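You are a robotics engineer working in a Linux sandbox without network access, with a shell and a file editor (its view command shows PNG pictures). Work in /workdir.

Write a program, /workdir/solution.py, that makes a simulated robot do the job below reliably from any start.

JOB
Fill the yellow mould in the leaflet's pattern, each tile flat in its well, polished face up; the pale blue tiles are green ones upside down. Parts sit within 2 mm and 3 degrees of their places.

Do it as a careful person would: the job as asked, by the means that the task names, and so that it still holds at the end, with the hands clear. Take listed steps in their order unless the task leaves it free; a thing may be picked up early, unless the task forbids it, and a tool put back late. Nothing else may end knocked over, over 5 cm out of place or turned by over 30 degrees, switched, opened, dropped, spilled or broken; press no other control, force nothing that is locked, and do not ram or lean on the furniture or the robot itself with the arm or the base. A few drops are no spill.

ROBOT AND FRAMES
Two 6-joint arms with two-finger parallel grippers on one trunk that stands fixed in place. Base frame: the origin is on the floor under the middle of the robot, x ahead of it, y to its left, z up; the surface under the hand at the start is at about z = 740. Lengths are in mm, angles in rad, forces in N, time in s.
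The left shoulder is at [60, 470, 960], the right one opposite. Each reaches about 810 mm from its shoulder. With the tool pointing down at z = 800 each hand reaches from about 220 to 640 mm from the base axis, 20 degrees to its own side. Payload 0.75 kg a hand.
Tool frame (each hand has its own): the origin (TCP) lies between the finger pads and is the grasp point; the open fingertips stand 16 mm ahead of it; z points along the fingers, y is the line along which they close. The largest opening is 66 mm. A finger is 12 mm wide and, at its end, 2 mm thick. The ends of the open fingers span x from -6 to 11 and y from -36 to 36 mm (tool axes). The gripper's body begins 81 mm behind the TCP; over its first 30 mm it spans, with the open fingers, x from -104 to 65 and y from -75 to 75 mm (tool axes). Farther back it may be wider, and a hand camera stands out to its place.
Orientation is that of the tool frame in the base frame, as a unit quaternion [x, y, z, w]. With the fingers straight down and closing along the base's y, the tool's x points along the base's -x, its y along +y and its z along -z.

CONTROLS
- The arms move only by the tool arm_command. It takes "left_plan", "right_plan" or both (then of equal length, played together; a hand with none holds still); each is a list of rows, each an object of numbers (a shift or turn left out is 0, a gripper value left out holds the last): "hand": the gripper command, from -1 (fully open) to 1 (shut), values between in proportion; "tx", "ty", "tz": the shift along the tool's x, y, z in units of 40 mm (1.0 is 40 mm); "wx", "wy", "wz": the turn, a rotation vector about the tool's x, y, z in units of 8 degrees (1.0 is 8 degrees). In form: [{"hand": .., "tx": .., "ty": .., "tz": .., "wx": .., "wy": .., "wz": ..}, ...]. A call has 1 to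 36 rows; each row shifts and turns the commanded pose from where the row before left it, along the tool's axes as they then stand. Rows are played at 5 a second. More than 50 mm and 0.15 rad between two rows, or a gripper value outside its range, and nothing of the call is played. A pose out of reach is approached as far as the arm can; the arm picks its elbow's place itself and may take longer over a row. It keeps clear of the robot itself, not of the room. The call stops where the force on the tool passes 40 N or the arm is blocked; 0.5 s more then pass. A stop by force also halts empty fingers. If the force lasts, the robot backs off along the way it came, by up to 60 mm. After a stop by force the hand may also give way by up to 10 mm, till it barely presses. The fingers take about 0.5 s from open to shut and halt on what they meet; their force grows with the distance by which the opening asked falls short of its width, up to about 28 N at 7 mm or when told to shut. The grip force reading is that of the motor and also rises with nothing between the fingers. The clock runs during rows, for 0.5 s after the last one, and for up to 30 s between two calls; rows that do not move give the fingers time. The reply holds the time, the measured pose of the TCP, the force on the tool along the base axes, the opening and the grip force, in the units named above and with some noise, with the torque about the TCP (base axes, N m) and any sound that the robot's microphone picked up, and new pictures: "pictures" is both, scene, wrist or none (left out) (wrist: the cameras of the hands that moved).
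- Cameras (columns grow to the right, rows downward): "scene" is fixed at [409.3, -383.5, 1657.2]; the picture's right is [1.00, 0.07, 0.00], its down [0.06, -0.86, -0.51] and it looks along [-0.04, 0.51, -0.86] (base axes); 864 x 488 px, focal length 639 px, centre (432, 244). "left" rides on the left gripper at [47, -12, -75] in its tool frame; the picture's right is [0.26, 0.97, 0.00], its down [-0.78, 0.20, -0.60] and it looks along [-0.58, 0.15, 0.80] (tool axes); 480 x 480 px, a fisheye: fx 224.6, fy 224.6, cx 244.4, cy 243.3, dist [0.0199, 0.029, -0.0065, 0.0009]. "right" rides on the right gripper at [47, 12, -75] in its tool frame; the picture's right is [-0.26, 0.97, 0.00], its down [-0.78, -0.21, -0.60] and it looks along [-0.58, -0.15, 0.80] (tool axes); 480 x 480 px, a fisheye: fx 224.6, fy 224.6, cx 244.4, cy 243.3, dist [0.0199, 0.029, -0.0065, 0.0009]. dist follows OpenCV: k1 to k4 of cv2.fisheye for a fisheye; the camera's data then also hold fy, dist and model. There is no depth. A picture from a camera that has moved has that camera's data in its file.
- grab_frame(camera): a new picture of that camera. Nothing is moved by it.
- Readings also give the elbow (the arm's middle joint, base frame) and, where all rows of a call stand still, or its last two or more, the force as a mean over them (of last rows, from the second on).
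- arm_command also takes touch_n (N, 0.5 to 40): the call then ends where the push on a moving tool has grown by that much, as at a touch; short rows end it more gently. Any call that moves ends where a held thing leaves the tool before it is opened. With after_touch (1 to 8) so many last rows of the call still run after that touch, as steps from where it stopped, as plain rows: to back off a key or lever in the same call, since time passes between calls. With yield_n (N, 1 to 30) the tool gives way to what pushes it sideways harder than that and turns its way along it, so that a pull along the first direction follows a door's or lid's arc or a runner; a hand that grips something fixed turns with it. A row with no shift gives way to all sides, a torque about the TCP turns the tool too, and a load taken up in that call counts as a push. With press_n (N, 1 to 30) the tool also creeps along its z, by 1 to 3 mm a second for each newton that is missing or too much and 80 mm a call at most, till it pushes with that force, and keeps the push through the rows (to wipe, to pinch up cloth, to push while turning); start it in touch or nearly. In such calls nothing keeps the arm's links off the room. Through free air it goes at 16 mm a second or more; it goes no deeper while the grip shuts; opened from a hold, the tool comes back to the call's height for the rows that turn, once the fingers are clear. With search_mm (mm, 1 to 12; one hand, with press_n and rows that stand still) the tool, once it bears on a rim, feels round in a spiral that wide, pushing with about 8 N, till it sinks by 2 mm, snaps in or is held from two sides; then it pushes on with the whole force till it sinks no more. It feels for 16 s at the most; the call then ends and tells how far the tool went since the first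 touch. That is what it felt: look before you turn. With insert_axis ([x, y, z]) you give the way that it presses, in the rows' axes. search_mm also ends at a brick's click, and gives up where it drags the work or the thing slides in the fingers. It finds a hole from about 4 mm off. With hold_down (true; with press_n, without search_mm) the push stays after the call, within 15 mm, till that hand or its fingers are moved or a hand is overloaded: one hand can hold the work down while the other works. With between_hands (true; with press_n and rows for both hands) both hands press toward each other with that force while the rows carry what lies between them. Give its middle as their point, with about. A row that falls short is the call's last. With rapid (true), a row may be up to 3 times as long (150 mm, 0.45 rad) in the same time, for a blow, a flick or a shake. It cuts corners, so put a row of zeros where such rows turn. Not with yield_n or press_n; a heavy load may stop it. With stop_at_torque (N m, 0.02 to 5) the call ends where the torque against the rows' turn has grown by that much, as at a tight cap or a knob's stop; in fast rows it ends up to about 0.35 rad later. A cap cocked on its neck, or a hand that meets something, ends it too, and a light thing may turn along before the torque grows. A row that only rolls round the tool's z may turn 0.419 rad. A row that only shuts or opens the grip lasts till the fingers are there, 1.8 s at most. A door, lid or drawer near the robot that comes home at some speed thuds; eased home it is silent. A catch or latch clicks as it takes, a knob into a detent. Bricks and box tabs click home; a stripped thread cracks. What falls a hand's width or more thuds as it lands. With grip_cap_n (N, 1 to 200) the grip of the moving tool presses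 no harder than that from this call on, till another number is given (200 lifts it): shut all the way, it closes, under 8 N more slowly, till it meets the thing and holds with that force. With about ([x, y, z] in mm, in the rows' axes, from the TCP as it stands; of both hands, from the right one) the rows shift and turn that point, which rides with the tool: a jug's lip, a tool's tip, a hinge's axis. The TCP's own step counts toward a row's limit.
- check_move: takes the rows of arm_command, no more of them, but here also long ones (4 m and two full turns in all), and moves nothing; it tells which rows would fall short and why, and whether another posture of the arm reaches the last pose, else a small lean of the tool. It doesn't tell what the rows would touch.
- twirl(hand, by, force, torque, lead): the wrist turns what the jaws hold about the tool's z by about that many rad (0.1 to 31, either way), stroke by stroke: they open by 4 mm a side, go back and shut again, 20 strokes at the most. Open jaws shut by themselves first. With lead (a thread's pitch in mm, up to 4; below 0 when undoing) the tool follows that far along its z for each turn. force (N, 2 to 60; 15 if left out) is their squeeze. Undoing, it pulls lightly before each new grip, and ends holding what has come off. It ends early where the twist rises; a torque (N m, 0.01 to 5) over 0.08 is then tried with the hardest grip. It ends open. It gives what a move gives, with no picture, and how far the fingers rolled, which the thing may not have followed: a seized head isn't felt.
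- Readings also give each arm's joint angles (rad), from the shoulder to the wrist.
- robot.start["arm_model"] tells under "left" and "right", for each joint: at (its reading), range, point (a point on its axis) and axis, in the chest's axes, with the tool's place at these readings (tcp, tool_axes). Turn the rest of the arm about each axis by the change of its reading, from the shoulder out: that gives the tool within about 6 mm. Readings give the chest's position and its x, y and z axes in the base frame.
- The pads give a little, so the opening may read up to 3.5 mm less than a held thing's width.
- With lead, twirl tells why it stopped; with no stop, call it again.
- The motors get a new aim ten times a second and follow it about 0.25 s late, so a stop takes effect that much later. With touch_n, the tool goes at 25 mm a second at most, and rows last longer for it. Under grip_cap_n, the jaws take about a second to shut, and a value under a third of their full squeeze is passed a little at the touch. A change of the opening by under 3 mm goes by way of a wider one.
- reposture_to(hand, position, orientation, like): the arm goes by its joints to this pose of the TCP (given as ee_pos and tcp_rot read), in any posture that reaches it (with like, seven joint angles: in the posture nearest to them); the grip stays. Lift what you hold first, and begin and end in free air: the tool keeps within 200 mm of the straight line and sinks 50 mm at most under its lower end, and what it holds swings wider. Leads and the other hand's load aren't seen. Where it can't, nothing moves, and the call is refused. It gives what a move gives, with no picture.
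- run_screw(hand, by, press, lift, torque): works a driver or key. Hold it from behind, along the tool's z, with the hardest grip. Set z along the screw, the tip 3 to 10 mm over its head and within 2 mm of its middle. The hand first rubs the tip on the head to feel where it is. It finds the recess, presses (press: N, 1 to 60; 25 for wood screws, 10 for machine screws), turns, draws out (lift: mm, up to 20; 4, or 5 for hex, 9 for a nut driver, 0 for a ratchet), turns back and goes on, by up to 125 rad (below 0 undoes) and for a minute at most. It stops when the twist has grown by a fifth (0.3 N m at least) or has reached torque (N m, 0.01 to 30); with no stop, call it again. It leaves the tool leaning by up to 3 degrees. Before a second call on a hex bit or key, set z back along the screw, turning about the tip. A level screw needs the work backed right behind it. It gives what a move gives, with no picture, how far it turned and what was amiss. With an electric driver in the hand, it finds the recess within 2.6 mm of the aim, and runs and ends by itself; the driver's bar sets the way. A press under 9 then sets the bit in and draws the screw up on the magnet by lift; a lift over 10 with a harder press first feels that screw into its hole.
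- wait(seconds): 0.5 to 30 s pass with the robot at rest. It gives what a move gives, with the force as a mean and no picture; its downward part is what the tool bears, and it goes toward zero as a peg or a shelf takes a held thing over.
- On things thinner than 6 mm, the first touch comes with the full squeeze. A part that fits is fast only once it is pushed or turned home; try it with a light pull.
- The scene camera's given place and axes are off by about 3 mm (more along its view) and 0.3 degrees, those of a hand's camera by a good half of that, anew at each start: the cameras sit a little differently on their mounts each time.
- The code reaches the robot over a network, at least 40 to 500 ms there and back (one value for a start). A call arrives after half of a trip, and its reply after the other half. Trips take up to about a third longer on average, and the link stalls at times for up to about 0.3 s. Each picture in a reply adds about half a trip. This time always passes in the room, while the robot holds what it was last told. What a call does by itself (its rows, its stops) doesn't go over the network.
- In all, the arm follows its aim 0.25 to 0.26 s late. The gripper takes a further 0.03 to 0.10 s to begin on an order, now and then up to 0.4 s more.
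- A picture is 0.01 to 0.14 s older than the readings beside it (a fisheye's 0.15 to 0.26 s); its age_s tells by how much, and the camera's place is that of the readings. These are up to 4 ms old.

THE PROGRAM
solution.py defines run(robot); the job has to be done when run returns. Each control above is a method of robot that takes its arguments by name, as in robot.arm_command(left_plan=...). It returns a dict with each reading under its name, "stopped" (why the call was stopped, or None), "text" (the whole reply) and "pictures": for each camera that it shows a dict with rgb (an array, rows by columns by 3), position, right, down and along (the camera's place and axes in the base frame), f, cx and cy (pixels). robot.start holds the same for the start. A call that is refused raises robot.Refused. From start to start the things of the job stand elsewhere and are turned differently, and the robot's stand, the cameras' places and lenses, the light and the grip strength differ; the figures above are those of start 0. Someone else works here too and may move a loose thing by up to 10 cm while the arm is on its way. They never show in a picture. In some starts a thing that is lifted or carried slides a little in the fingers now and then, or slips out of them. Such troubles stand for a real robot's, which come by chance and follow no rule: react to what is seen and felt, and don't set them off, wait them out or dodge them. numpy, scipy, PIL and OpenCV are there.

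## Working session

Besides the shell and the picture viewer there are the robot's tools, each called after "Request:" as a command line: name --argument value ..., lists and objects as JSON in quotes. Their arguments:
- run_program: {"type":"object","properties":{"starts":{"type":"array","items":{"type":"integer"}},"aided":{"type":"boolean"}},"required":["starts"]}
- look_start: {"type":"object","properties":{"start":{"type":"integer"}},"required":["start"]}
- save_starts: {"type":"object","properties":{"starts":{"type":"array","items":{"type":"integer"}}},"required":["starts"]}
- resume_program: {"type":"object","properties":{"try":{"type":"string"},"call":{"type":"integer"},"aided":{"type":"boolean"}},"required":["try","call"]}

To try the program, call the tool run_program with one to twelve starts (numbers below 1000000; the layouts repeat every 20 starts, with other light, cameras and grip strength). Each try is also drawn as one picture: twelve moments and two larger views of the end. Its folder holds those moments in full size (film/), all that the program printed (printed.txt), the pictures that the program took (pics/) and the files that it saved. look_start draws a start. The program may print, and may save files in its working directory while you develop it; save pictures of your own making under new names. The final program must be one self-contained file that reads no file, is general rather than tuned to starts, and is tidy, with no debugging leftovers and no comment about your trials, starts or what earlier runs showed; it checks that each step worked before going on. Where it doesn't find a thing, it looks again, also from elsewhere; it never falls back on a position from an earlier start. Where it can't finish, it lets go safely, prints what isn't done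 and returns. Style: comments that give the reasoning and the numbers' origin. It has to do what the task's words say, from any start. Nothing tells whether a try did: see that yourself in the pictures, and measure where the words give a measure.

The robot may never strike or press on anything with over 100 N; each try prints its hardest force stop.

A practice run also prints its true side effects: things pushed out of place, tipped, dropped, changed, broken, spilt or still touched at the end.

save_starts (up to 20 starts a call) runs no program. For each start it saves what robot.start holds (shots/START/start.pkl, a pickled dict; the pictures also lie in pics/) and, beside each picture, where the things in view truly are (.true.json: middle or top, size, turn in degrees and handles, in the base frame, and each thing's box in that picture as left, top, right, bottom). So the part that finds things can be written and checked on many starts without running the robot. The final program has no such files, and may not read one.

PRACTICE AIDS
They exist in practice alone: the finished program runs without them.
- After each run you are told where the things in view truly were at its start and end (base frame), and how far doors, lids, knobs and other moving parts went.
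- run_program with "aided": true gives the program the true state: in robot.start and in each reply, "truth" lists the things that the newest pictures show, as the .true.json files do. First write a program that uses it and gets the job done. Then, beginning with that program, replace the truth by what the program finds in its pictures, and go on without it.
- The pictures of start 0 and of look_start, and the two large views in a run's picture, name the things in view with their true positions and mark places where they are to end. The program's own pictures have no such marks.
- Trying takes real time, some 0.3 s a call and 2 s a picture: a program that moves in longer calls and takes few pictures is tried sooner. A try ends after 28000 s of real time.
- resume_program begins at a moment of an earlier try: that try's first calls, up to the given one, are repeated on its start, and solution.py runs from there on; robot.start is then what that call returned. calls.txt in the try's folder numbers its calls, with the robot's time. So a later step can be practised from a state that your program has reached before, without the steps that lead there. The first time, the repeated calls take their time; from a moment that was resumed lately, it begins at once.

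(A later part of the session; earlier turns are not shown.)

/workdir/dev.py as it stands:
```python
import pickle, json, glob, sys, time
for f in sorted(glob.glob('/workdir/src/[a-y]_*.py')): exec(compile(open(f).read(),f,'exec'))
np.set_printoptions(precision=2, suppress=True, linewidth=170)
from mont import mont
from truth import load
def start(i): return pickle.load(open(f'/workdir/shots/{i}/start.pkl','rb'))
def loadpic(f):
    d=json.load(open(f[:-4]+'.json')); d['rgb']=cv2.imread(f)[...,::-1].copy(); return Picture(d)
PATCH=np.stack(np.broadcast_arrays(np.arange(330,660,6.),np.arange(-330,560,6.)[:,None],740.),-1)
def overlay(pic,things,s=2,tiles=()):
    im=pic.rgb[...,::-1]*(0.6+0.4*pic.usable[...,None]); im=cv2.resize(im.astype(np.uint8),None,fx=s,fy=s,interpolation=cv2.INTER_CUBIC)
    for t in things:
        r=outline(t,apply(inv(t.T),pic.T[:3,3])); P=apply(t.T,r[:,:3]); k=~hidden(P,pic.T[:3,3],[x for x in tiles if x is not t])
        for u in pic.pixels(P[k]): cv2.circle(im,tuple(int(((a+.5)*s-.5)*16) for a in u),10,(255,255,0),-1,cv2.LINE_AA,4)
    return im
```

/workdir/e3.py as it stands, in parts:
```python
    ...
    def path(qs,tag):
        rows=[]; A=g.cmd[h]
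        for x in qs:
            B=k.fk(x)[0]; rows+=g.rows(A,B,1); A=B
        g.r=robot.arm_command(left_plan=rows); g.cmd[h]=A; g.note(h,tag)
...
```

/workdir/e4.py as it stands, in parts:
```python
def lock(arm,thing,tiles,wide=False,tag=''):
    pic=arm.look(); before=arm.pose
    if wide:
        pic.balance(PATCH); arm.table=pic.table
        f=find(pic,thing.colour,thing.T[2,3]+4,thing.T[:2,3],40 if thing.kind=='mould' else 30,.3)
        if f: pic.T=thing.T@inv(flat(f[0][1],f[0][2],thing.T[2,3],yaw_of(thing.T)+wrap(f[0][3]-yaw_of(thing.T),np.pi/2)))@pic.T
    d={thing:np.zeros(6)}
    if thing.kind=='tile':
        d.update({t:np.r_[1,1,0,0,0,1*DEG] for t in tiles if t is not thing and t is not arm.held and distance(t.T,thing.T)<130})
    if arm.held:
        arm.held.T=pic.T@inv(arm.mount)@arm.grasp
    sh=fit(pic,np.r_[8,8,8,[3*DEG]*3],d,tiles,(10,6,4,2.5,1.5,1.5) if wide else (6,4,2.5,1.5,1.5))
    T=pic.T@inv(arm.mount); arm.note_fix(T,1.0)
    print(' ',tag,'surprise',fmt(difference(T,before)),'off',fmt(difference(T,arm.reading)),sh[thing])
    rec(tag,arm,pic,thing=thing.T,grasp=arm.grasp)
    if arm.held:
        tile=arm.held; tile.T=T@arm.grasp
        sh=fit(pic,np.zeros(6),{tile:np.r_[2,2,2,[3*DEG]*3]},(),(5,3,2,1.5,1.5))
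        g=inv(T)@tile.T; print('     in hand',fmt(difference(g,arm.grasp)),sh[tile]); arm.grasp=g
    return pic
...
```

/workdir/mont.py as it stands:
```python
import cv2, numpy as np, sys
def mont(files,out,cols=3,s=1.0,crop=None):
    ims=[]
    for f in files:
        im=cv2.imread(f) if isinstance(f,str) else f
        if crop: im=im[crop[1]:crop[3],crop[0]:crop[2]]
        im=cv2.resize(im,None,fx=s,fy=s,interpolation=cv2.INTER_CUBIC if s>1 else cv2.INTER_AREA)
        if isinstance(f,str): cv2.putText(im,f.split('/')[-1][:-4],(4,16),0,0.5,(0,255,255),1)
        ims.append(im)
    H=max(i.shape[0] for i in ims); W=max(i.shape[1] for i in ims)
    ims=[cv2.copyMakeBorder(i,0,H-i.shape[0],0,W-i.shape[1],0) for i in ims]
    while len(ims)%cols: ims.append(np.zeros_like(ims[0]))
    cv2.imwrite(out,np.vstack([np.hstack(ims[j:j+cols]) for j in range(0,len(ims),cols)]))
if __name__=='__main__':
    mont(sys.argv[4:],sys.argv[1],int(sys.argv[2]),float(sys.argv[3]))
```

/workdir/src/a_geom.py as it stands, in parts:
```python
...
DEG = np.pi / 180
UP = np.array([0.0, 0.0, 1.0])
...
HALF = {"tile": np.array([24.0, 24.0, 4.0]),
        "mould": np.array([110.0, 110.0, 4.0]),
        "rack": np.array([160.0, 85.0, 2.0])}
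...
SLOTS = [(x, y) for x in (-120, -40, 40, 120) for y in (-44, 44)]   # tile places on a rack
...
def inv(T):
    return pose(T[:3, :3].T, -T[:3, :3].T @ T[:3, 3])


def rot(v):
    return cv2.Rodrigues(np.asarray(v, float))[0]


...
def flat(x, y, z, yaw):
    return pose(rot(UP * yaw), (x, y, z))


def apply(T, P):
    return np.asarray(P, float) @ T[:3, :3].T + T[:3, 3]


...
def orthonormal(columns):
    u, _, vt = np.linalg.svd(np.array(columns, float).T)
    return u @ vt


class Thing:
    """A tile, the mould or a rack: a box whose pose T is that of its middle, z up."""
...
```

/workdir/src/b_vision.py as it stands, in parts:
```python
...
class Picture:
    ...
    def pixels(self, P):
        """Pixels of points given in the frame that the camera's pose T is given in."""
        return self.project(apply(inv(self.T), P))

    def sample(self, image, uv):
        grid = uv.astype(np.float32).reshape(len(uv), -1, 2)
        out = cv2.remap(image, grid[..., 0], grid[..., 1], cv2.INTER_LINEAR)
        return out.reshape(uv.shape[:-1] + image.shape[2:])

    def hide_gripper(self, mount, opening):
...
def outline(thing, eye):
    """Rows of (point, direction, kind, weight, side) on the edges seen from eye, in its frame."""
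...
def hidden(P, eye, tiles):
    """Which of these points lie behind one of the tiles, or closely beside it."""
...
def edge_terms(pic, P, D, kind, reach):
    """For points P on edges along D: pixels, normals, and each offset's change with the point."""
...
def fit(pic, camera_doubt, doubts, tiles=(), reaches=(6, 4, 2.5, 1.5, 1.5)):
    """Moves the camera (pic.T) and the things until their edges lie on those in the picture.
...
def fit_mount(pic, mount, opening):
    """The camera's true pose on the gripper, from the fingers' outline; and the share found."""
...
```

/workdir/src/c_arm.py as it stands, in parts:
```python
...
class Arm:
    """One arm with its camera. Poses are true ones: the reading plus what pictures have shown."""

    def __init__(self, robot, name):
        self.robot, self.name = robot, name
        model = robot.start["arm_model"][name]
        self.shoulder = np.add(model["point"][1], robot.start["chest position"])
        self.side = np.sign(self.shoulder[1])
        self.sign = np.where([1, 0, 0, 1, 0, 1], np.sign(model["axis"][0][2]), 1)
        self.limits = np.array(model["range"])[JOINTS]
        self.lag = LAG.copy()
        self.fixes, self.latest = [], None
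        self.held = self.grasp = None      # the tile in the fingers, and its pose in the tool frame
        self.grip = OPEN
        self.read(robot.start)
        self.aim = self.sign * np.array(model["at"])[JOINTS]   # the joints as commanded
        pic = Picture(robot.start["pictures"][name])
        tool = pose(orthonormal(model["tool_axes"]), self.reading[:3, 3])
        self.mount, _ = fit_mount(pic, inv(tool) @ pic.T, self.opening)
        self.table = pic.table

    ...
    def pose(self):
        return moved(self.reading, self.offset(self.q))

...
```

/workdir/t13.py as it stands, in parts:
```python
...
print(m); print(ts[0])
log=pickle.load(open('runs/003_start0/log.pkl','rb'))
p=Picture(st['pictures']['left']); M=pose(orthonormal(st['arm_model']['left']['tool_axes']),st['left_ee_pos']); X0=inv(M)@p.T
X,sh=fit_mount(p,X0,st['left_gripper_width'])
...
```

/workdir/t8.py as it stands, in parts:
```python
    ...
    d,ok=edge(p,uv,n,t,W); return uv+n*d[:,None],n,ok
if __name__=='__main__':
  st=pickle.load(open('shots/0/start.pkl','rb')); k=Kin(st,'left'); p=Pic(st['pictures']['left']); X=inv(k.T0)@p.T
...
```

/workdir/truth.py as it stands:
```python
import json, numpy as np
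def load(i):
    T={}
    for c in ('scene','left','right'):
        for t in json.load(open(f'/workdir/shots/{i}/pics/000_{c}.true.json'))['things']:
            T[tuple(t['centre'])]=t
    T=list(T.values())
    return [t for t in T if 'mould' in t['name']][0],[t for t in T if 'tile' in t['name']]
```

```bash
cd /workdir && cat > t16.py <<'EOF'
from dev import *
def racks(i):
    m,ts=load(i); out=[]
    P=np.array([t['centre'][:2] for t in ts]); 
    from scipy.cluster.hierarchy import fclusterdata
    c=fclusterdata(P,100,'distance')
    for k in set(c):
        Q=P[c==k]; best=None
        S=np.array(SLOTS,float)
        for yaw in np.arange(-90,90,1)*DEG:
            Z=S@rot(UP*yaw)[:2,:2].T
            for z in Z:
                o=Q[0]-z; e=np.linalg.norm(Q[:,None]-(Z+o),axis=2).min(1).sum()
                if best is None or e<best[0]: best=(e,flat(*o,742,yaw))
        out.append(best[1])
    return sorted(out,key=lambda T:-T[1,3])
if __name__=='__main__':
  ims=[]; RK={}
  for i in range(20):
    st=start(i); m,ts=load(i); p=Picture(st['pictures']['scene'])
    c=2.5; x=np.arange(800,120,-c); y=np.arange(700,-450,-c)
    P=np.stack(np.broadcast_arrays(x[:,None],y,740.),-1); im=np.ascontiguousarray(p.sample(p.rgb,p.pixels(P))[...,::-1].astype(np.uint8))
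    px=lambda q:(int((700-q[1])/c),int((800-q[0])/c))
    RK[i]=racks(i)
    for T in RK[i]: cv2.polylines(im,[np.array([px(q) for q in apply(T,np.array([(1,1,0),(1,-1,0),(-1,-1,0),(-1,1,0)])*HALF['rack'])])],True,(255,255,0))
    cv2.circle(im,px((60,470)),int(575/c),(0,255,0)); cv2.circle(im,px((60,-470)),int(575/c),(0,0,255))
    cv2.putText(im,str(i),(5,20),0,.7,(0,255,255),2); ims.append(im)
  pickle.dump(RK,open('racks.pkl','wb'))
  mont(ims,'v/a.png',4)
EOF
python3 t16.py
```

```text
(no output)
```

View /workdir/v/a.png

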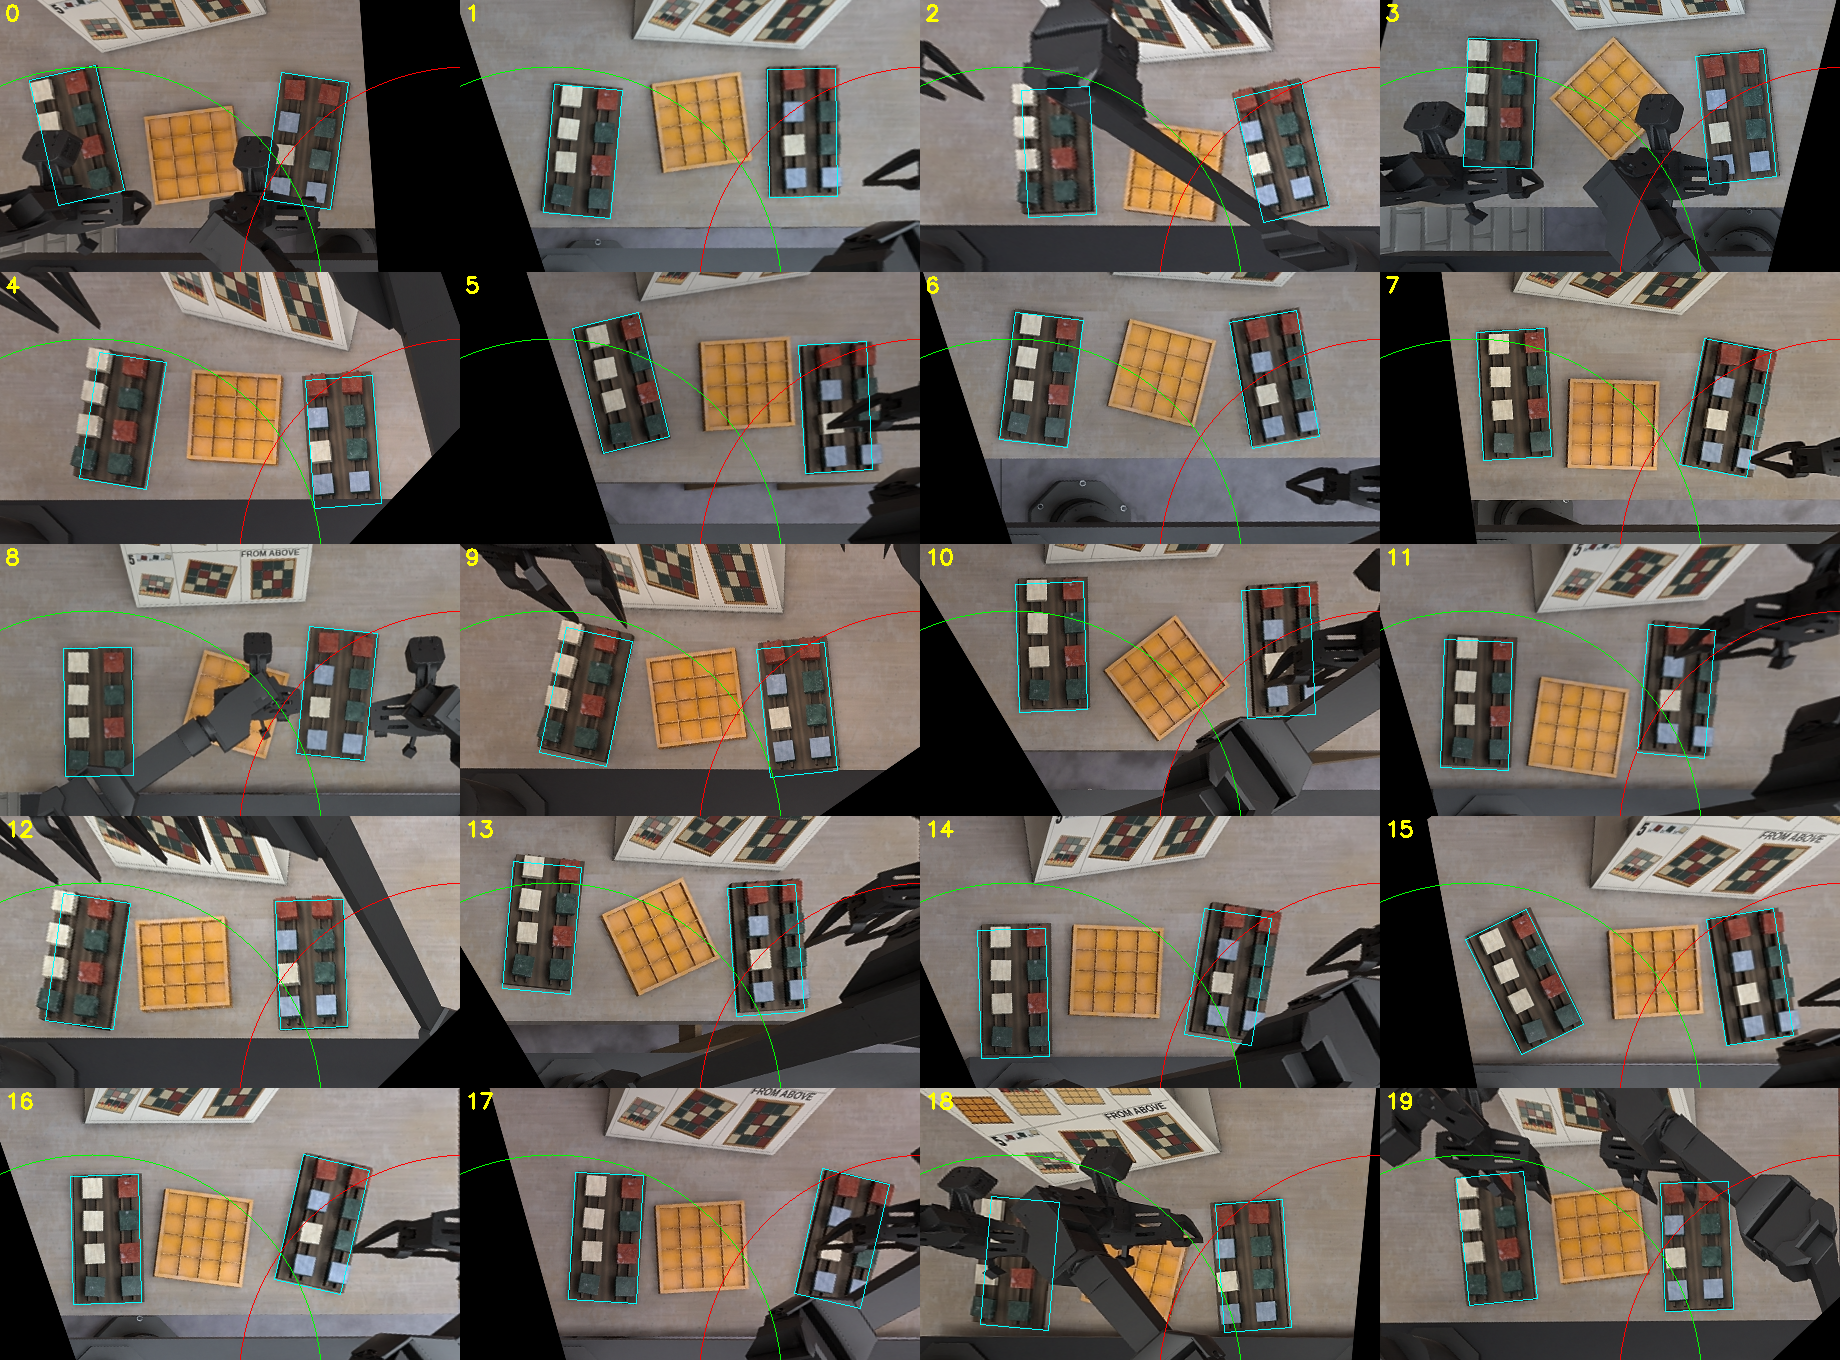

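```bash
cd /workdir && cat >> dev.py <<'EOF'
def logpic(e,s=0):
    p=Picture(start(s)['pictures'][e['arm']]); p.rgb=e['rgb'].astype(np.float32); p.T=e['cam']; p.table=e['table']; p.hide_gripper(e['mount'],e['opening']); return p
def crop(pic,thing,z=4,r=85,things=None,gain=1.0,tiles=()):
    u=pic.pixels(thing.T[:3,3]); im=overlay(pic,things if things is not None else [thing],z,tiles)
    im=cv2.copyMakeBorder(im,r*z,r*z,r*z,r*z,0); x,y=(np.clip(u,0,479)*z).astype(int)
    return np.clip(im[y:y+2*r*z,x:x+2*r*z]*gain,0,255).astype(np.uint8)
EOF
cat > t17.py <<'EOF'
from dev import *
ims=[]
for s,tags in ((0,[2,3]),(19,[11,12]),(19,[29,30])):
    L=pickle.load(open(f'runs/006_start{s}/log.pkl','rb'))
    for i in tags:
        e=L[i]; p=logpic(e,s); t=Thing('tile',e['thing'],'green'); print(s,i,e['tag'])
        ims.append(crop(p,t,gain=1.6,r=80))
mont(ims,'v/a.png',3)
EOF
python3 t17.py
```

```text
0 2 near
0 3 at
19 11 near
19 12 at
19 29 near
19 30 at
```

View /workdir/v/a.png

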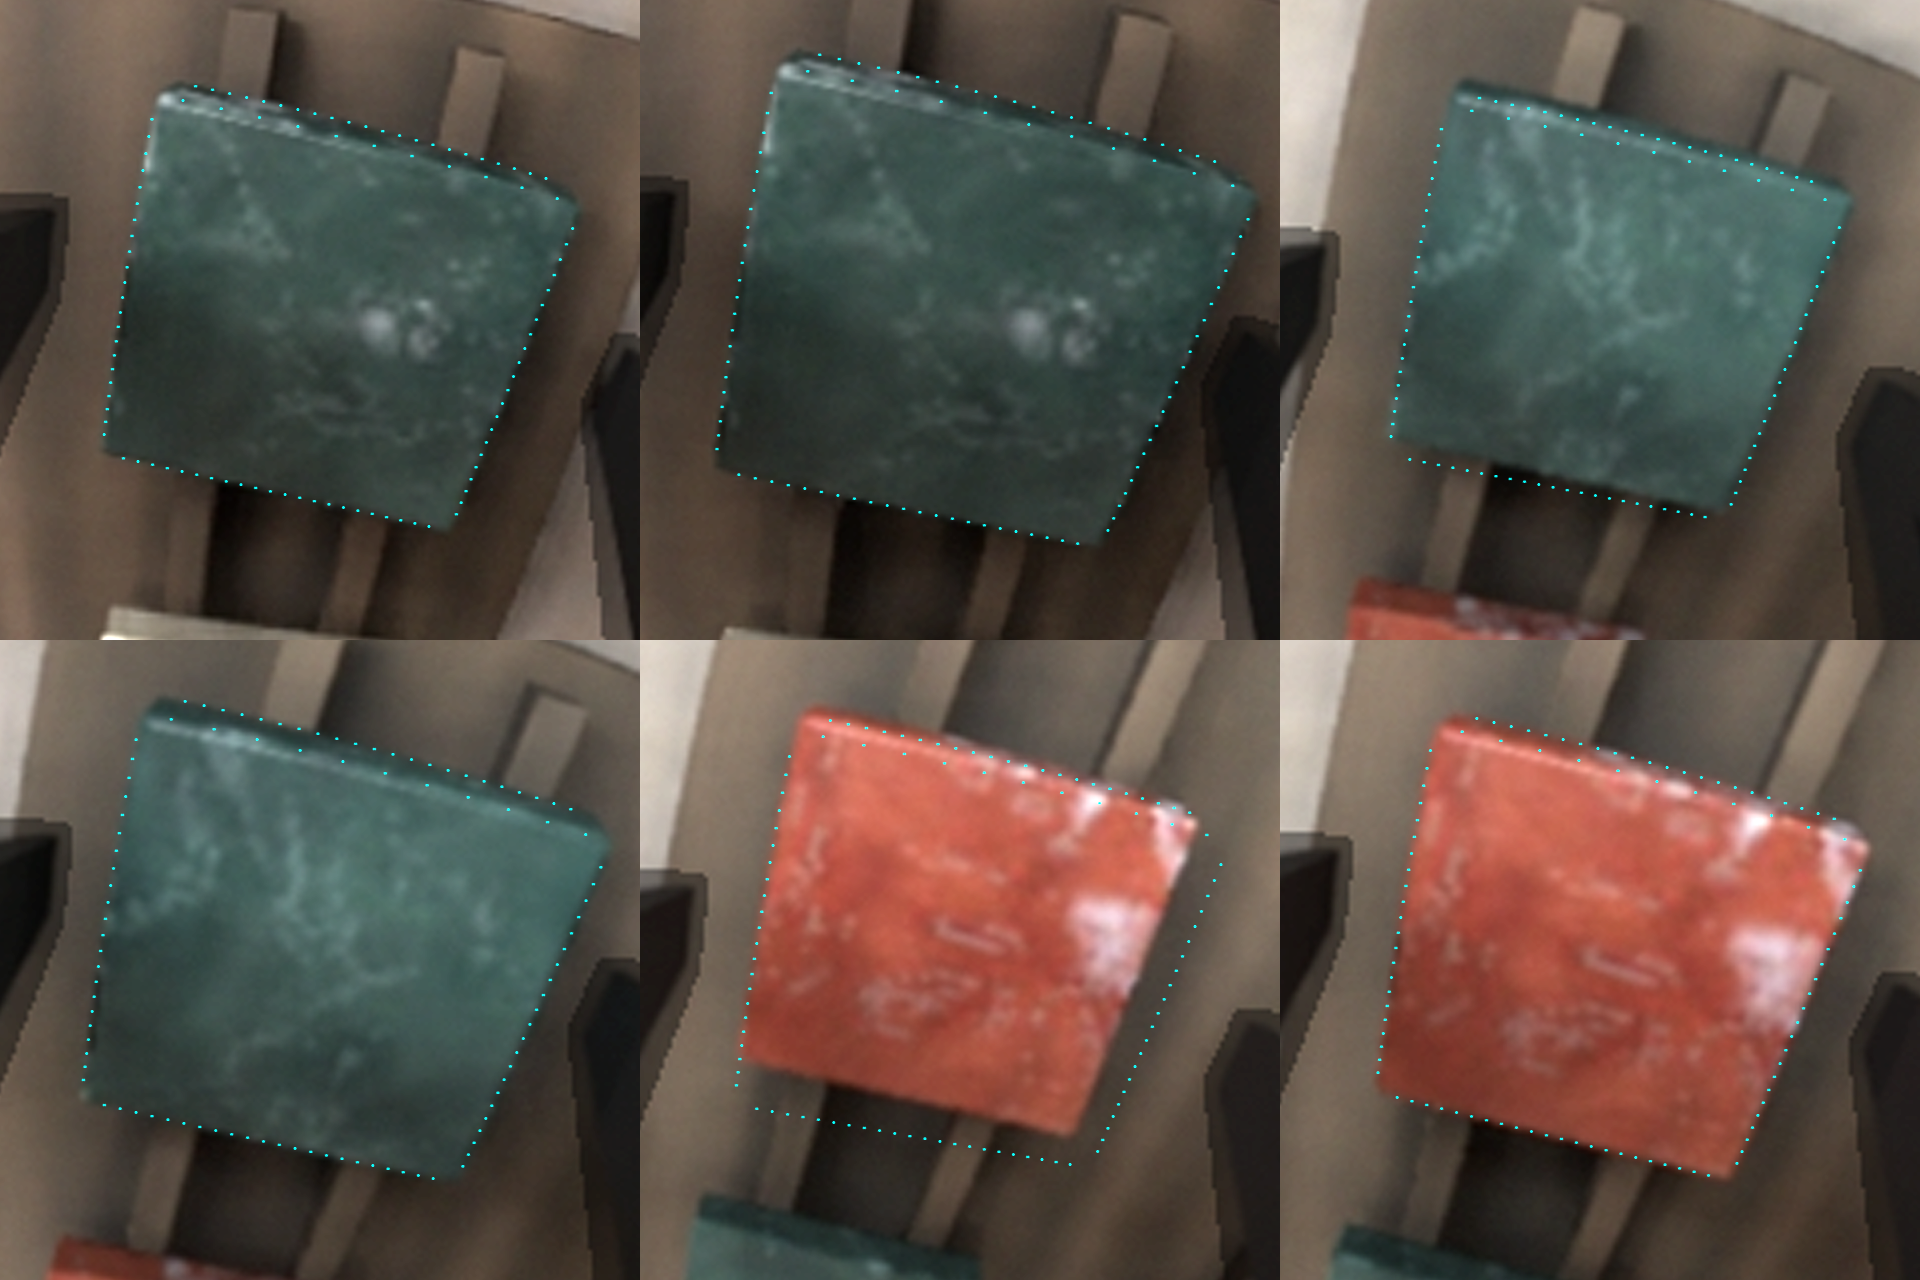

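```bash
cd /workdir && cat > t18.py <<'EOF'
from dev import *
from scipy.optimize import least_squares
RK=pickle.load(open('racks.pkl','rb'))
for i in range(20):
    s=start(i)['pictures']['scene']; print(i,np.round(s['position']),round(s['f']),s['rgb'].shape[:2],end=' | ')
print()
# rectified rack views at several heights
st=start(0); m,ts=load(0)
log=pickle.load(open('runs/003_start0/log.pkl','rb'))
p=Picture(st['pictures']['left']); M=pose(orthonormal(st['arm_model']['left']['tool_axes']),st['left_ee_pos']); X0=inv(M)@p.T
X,sh=fit_mount(p,X0,66)
for tag,h,T,r in log:
    if tag=='rack':
        p=Picture(r['pictures']['left']); p.hide_gripper(X,66)
        mould=Thing('mould',flat(*m['centre'],m['yaw']*DEG))
        tiles=[Thing('tile',flat(*t['centre'],t['yaw']*DEG),t['name'].split()[0]) for t in ts if t['centre'][1]>300]
        d={mould:np.zeros(6)}; d.update({t:np.r_[.5,.5,0,0,0,1*DEG] for t in tiles})
        fit(p,np.r_[5,5,5,[2*DEG]*3],d,tiles,(14,10,6,4,2.5,1.5,1.5)); cam=p.T
        for top in (743,744,746,748,750):
            rack=Thing('rack',RK[0][0].copy()); rack.half=np.array([160,85,(top-740)/2]); rack.T[2,3]=(740+top)/2
            rows=outline(rack,apply(inv(rack.T),cam[:3,3])); P=apply(rack.T,rows[:,:3]); k=(p.sample(p.usable,p.pixels(P)[:,None])[:,0]>.99)&~hidden(P,cam[:3,3],tiles)
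            uv,slope,off,w=edge_terms(p,P[k],rows[k,3:6]@rack.T[:3,:3].T,rows[k,6],6); o=[]
            for sd in range(4):
                n=rack.T[:3,:3]@rot(UP*sd*np.pi/2)[:,0]; kk=(rows[k,8]==sd)&(w>.5)
                o.append(np.median(off[kk]/(slope[kk]@n)) if kk.sum()>3 else np.nan)
            print(top,np.array(o))
EOF
python3 t18.py; python3 - <<'EOF'
import sys; sys.path.insert(0,'/workdir')
from dev import *
mont([f'/workdir/shots/{i}/pics/000_scene.png' for i in (2,5,9,10,12,18)],'/workdir/v/a.png',2)
EOF
```

```text
0 [ 409. -384. 1657.] 639 (488, 864) | 1 [ 168.  749. 1508.] 514 (488, 864) | 2 [ -354. -1230.  1787.] 670 (488, 864) | 3 [ 342. -494. 1633.] 607 (488, 864) | 4 [-121. -484. 1387.] 669 (488, 864) | 5 [ 184.  771. 1452.] 644 (488, 864) | 6 [ 334.  665. 1616.] 470 (488, 864) | 7 [ 376.  721. 1525.] 514 (488, 864) | 8 [ 206.   97. 1816.] 498 (488, 864) | 9 [-179. -407. 1484.] 650 (488, 864) | 10 [ 135.  616. 1555.] 540 (488, 864) | 11 [ 138.  832. 1495.] 535 (488, 864) | 12 [-352. -596. 1537.] 670 (488, 864) | 13 [  26.  807. 1480.] 598 (488, 864) | 14 [  60.  775. 1551.] 529 (488, 864) | 15 [ 195.  761. 1468.] 559 (488, 864) | 16 [ 229.  766. 1541.] 516 (488, 864) | 17 [ 220.  680. 1542.] 490 (488, 864) | 18 [ 211. -833. 1770.] 670 (488, 864) | 19 [-236. -474. 1822.] 670 (488, 864) | 
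743 [7.2  1.63 1.11 2.14]
744 [5.91 0.74 0.72 2.03]
746 [ 3.31 -0.91 -0.08  1.76]
748 [ 0.59 -2.57 -0.91  1.51]
750 [-2.13 -4.21 -1.72  1.26]
743 [8.46 4.   2.1  2.01]
744 [6.73 2.93 1.53 1.83]
746 [3.25 0.77 0.39 1.49]
748 [-0.32 -1.43 -0.72  1.16]
750 [-3.98 -3.51 -1.84  0.81]
```

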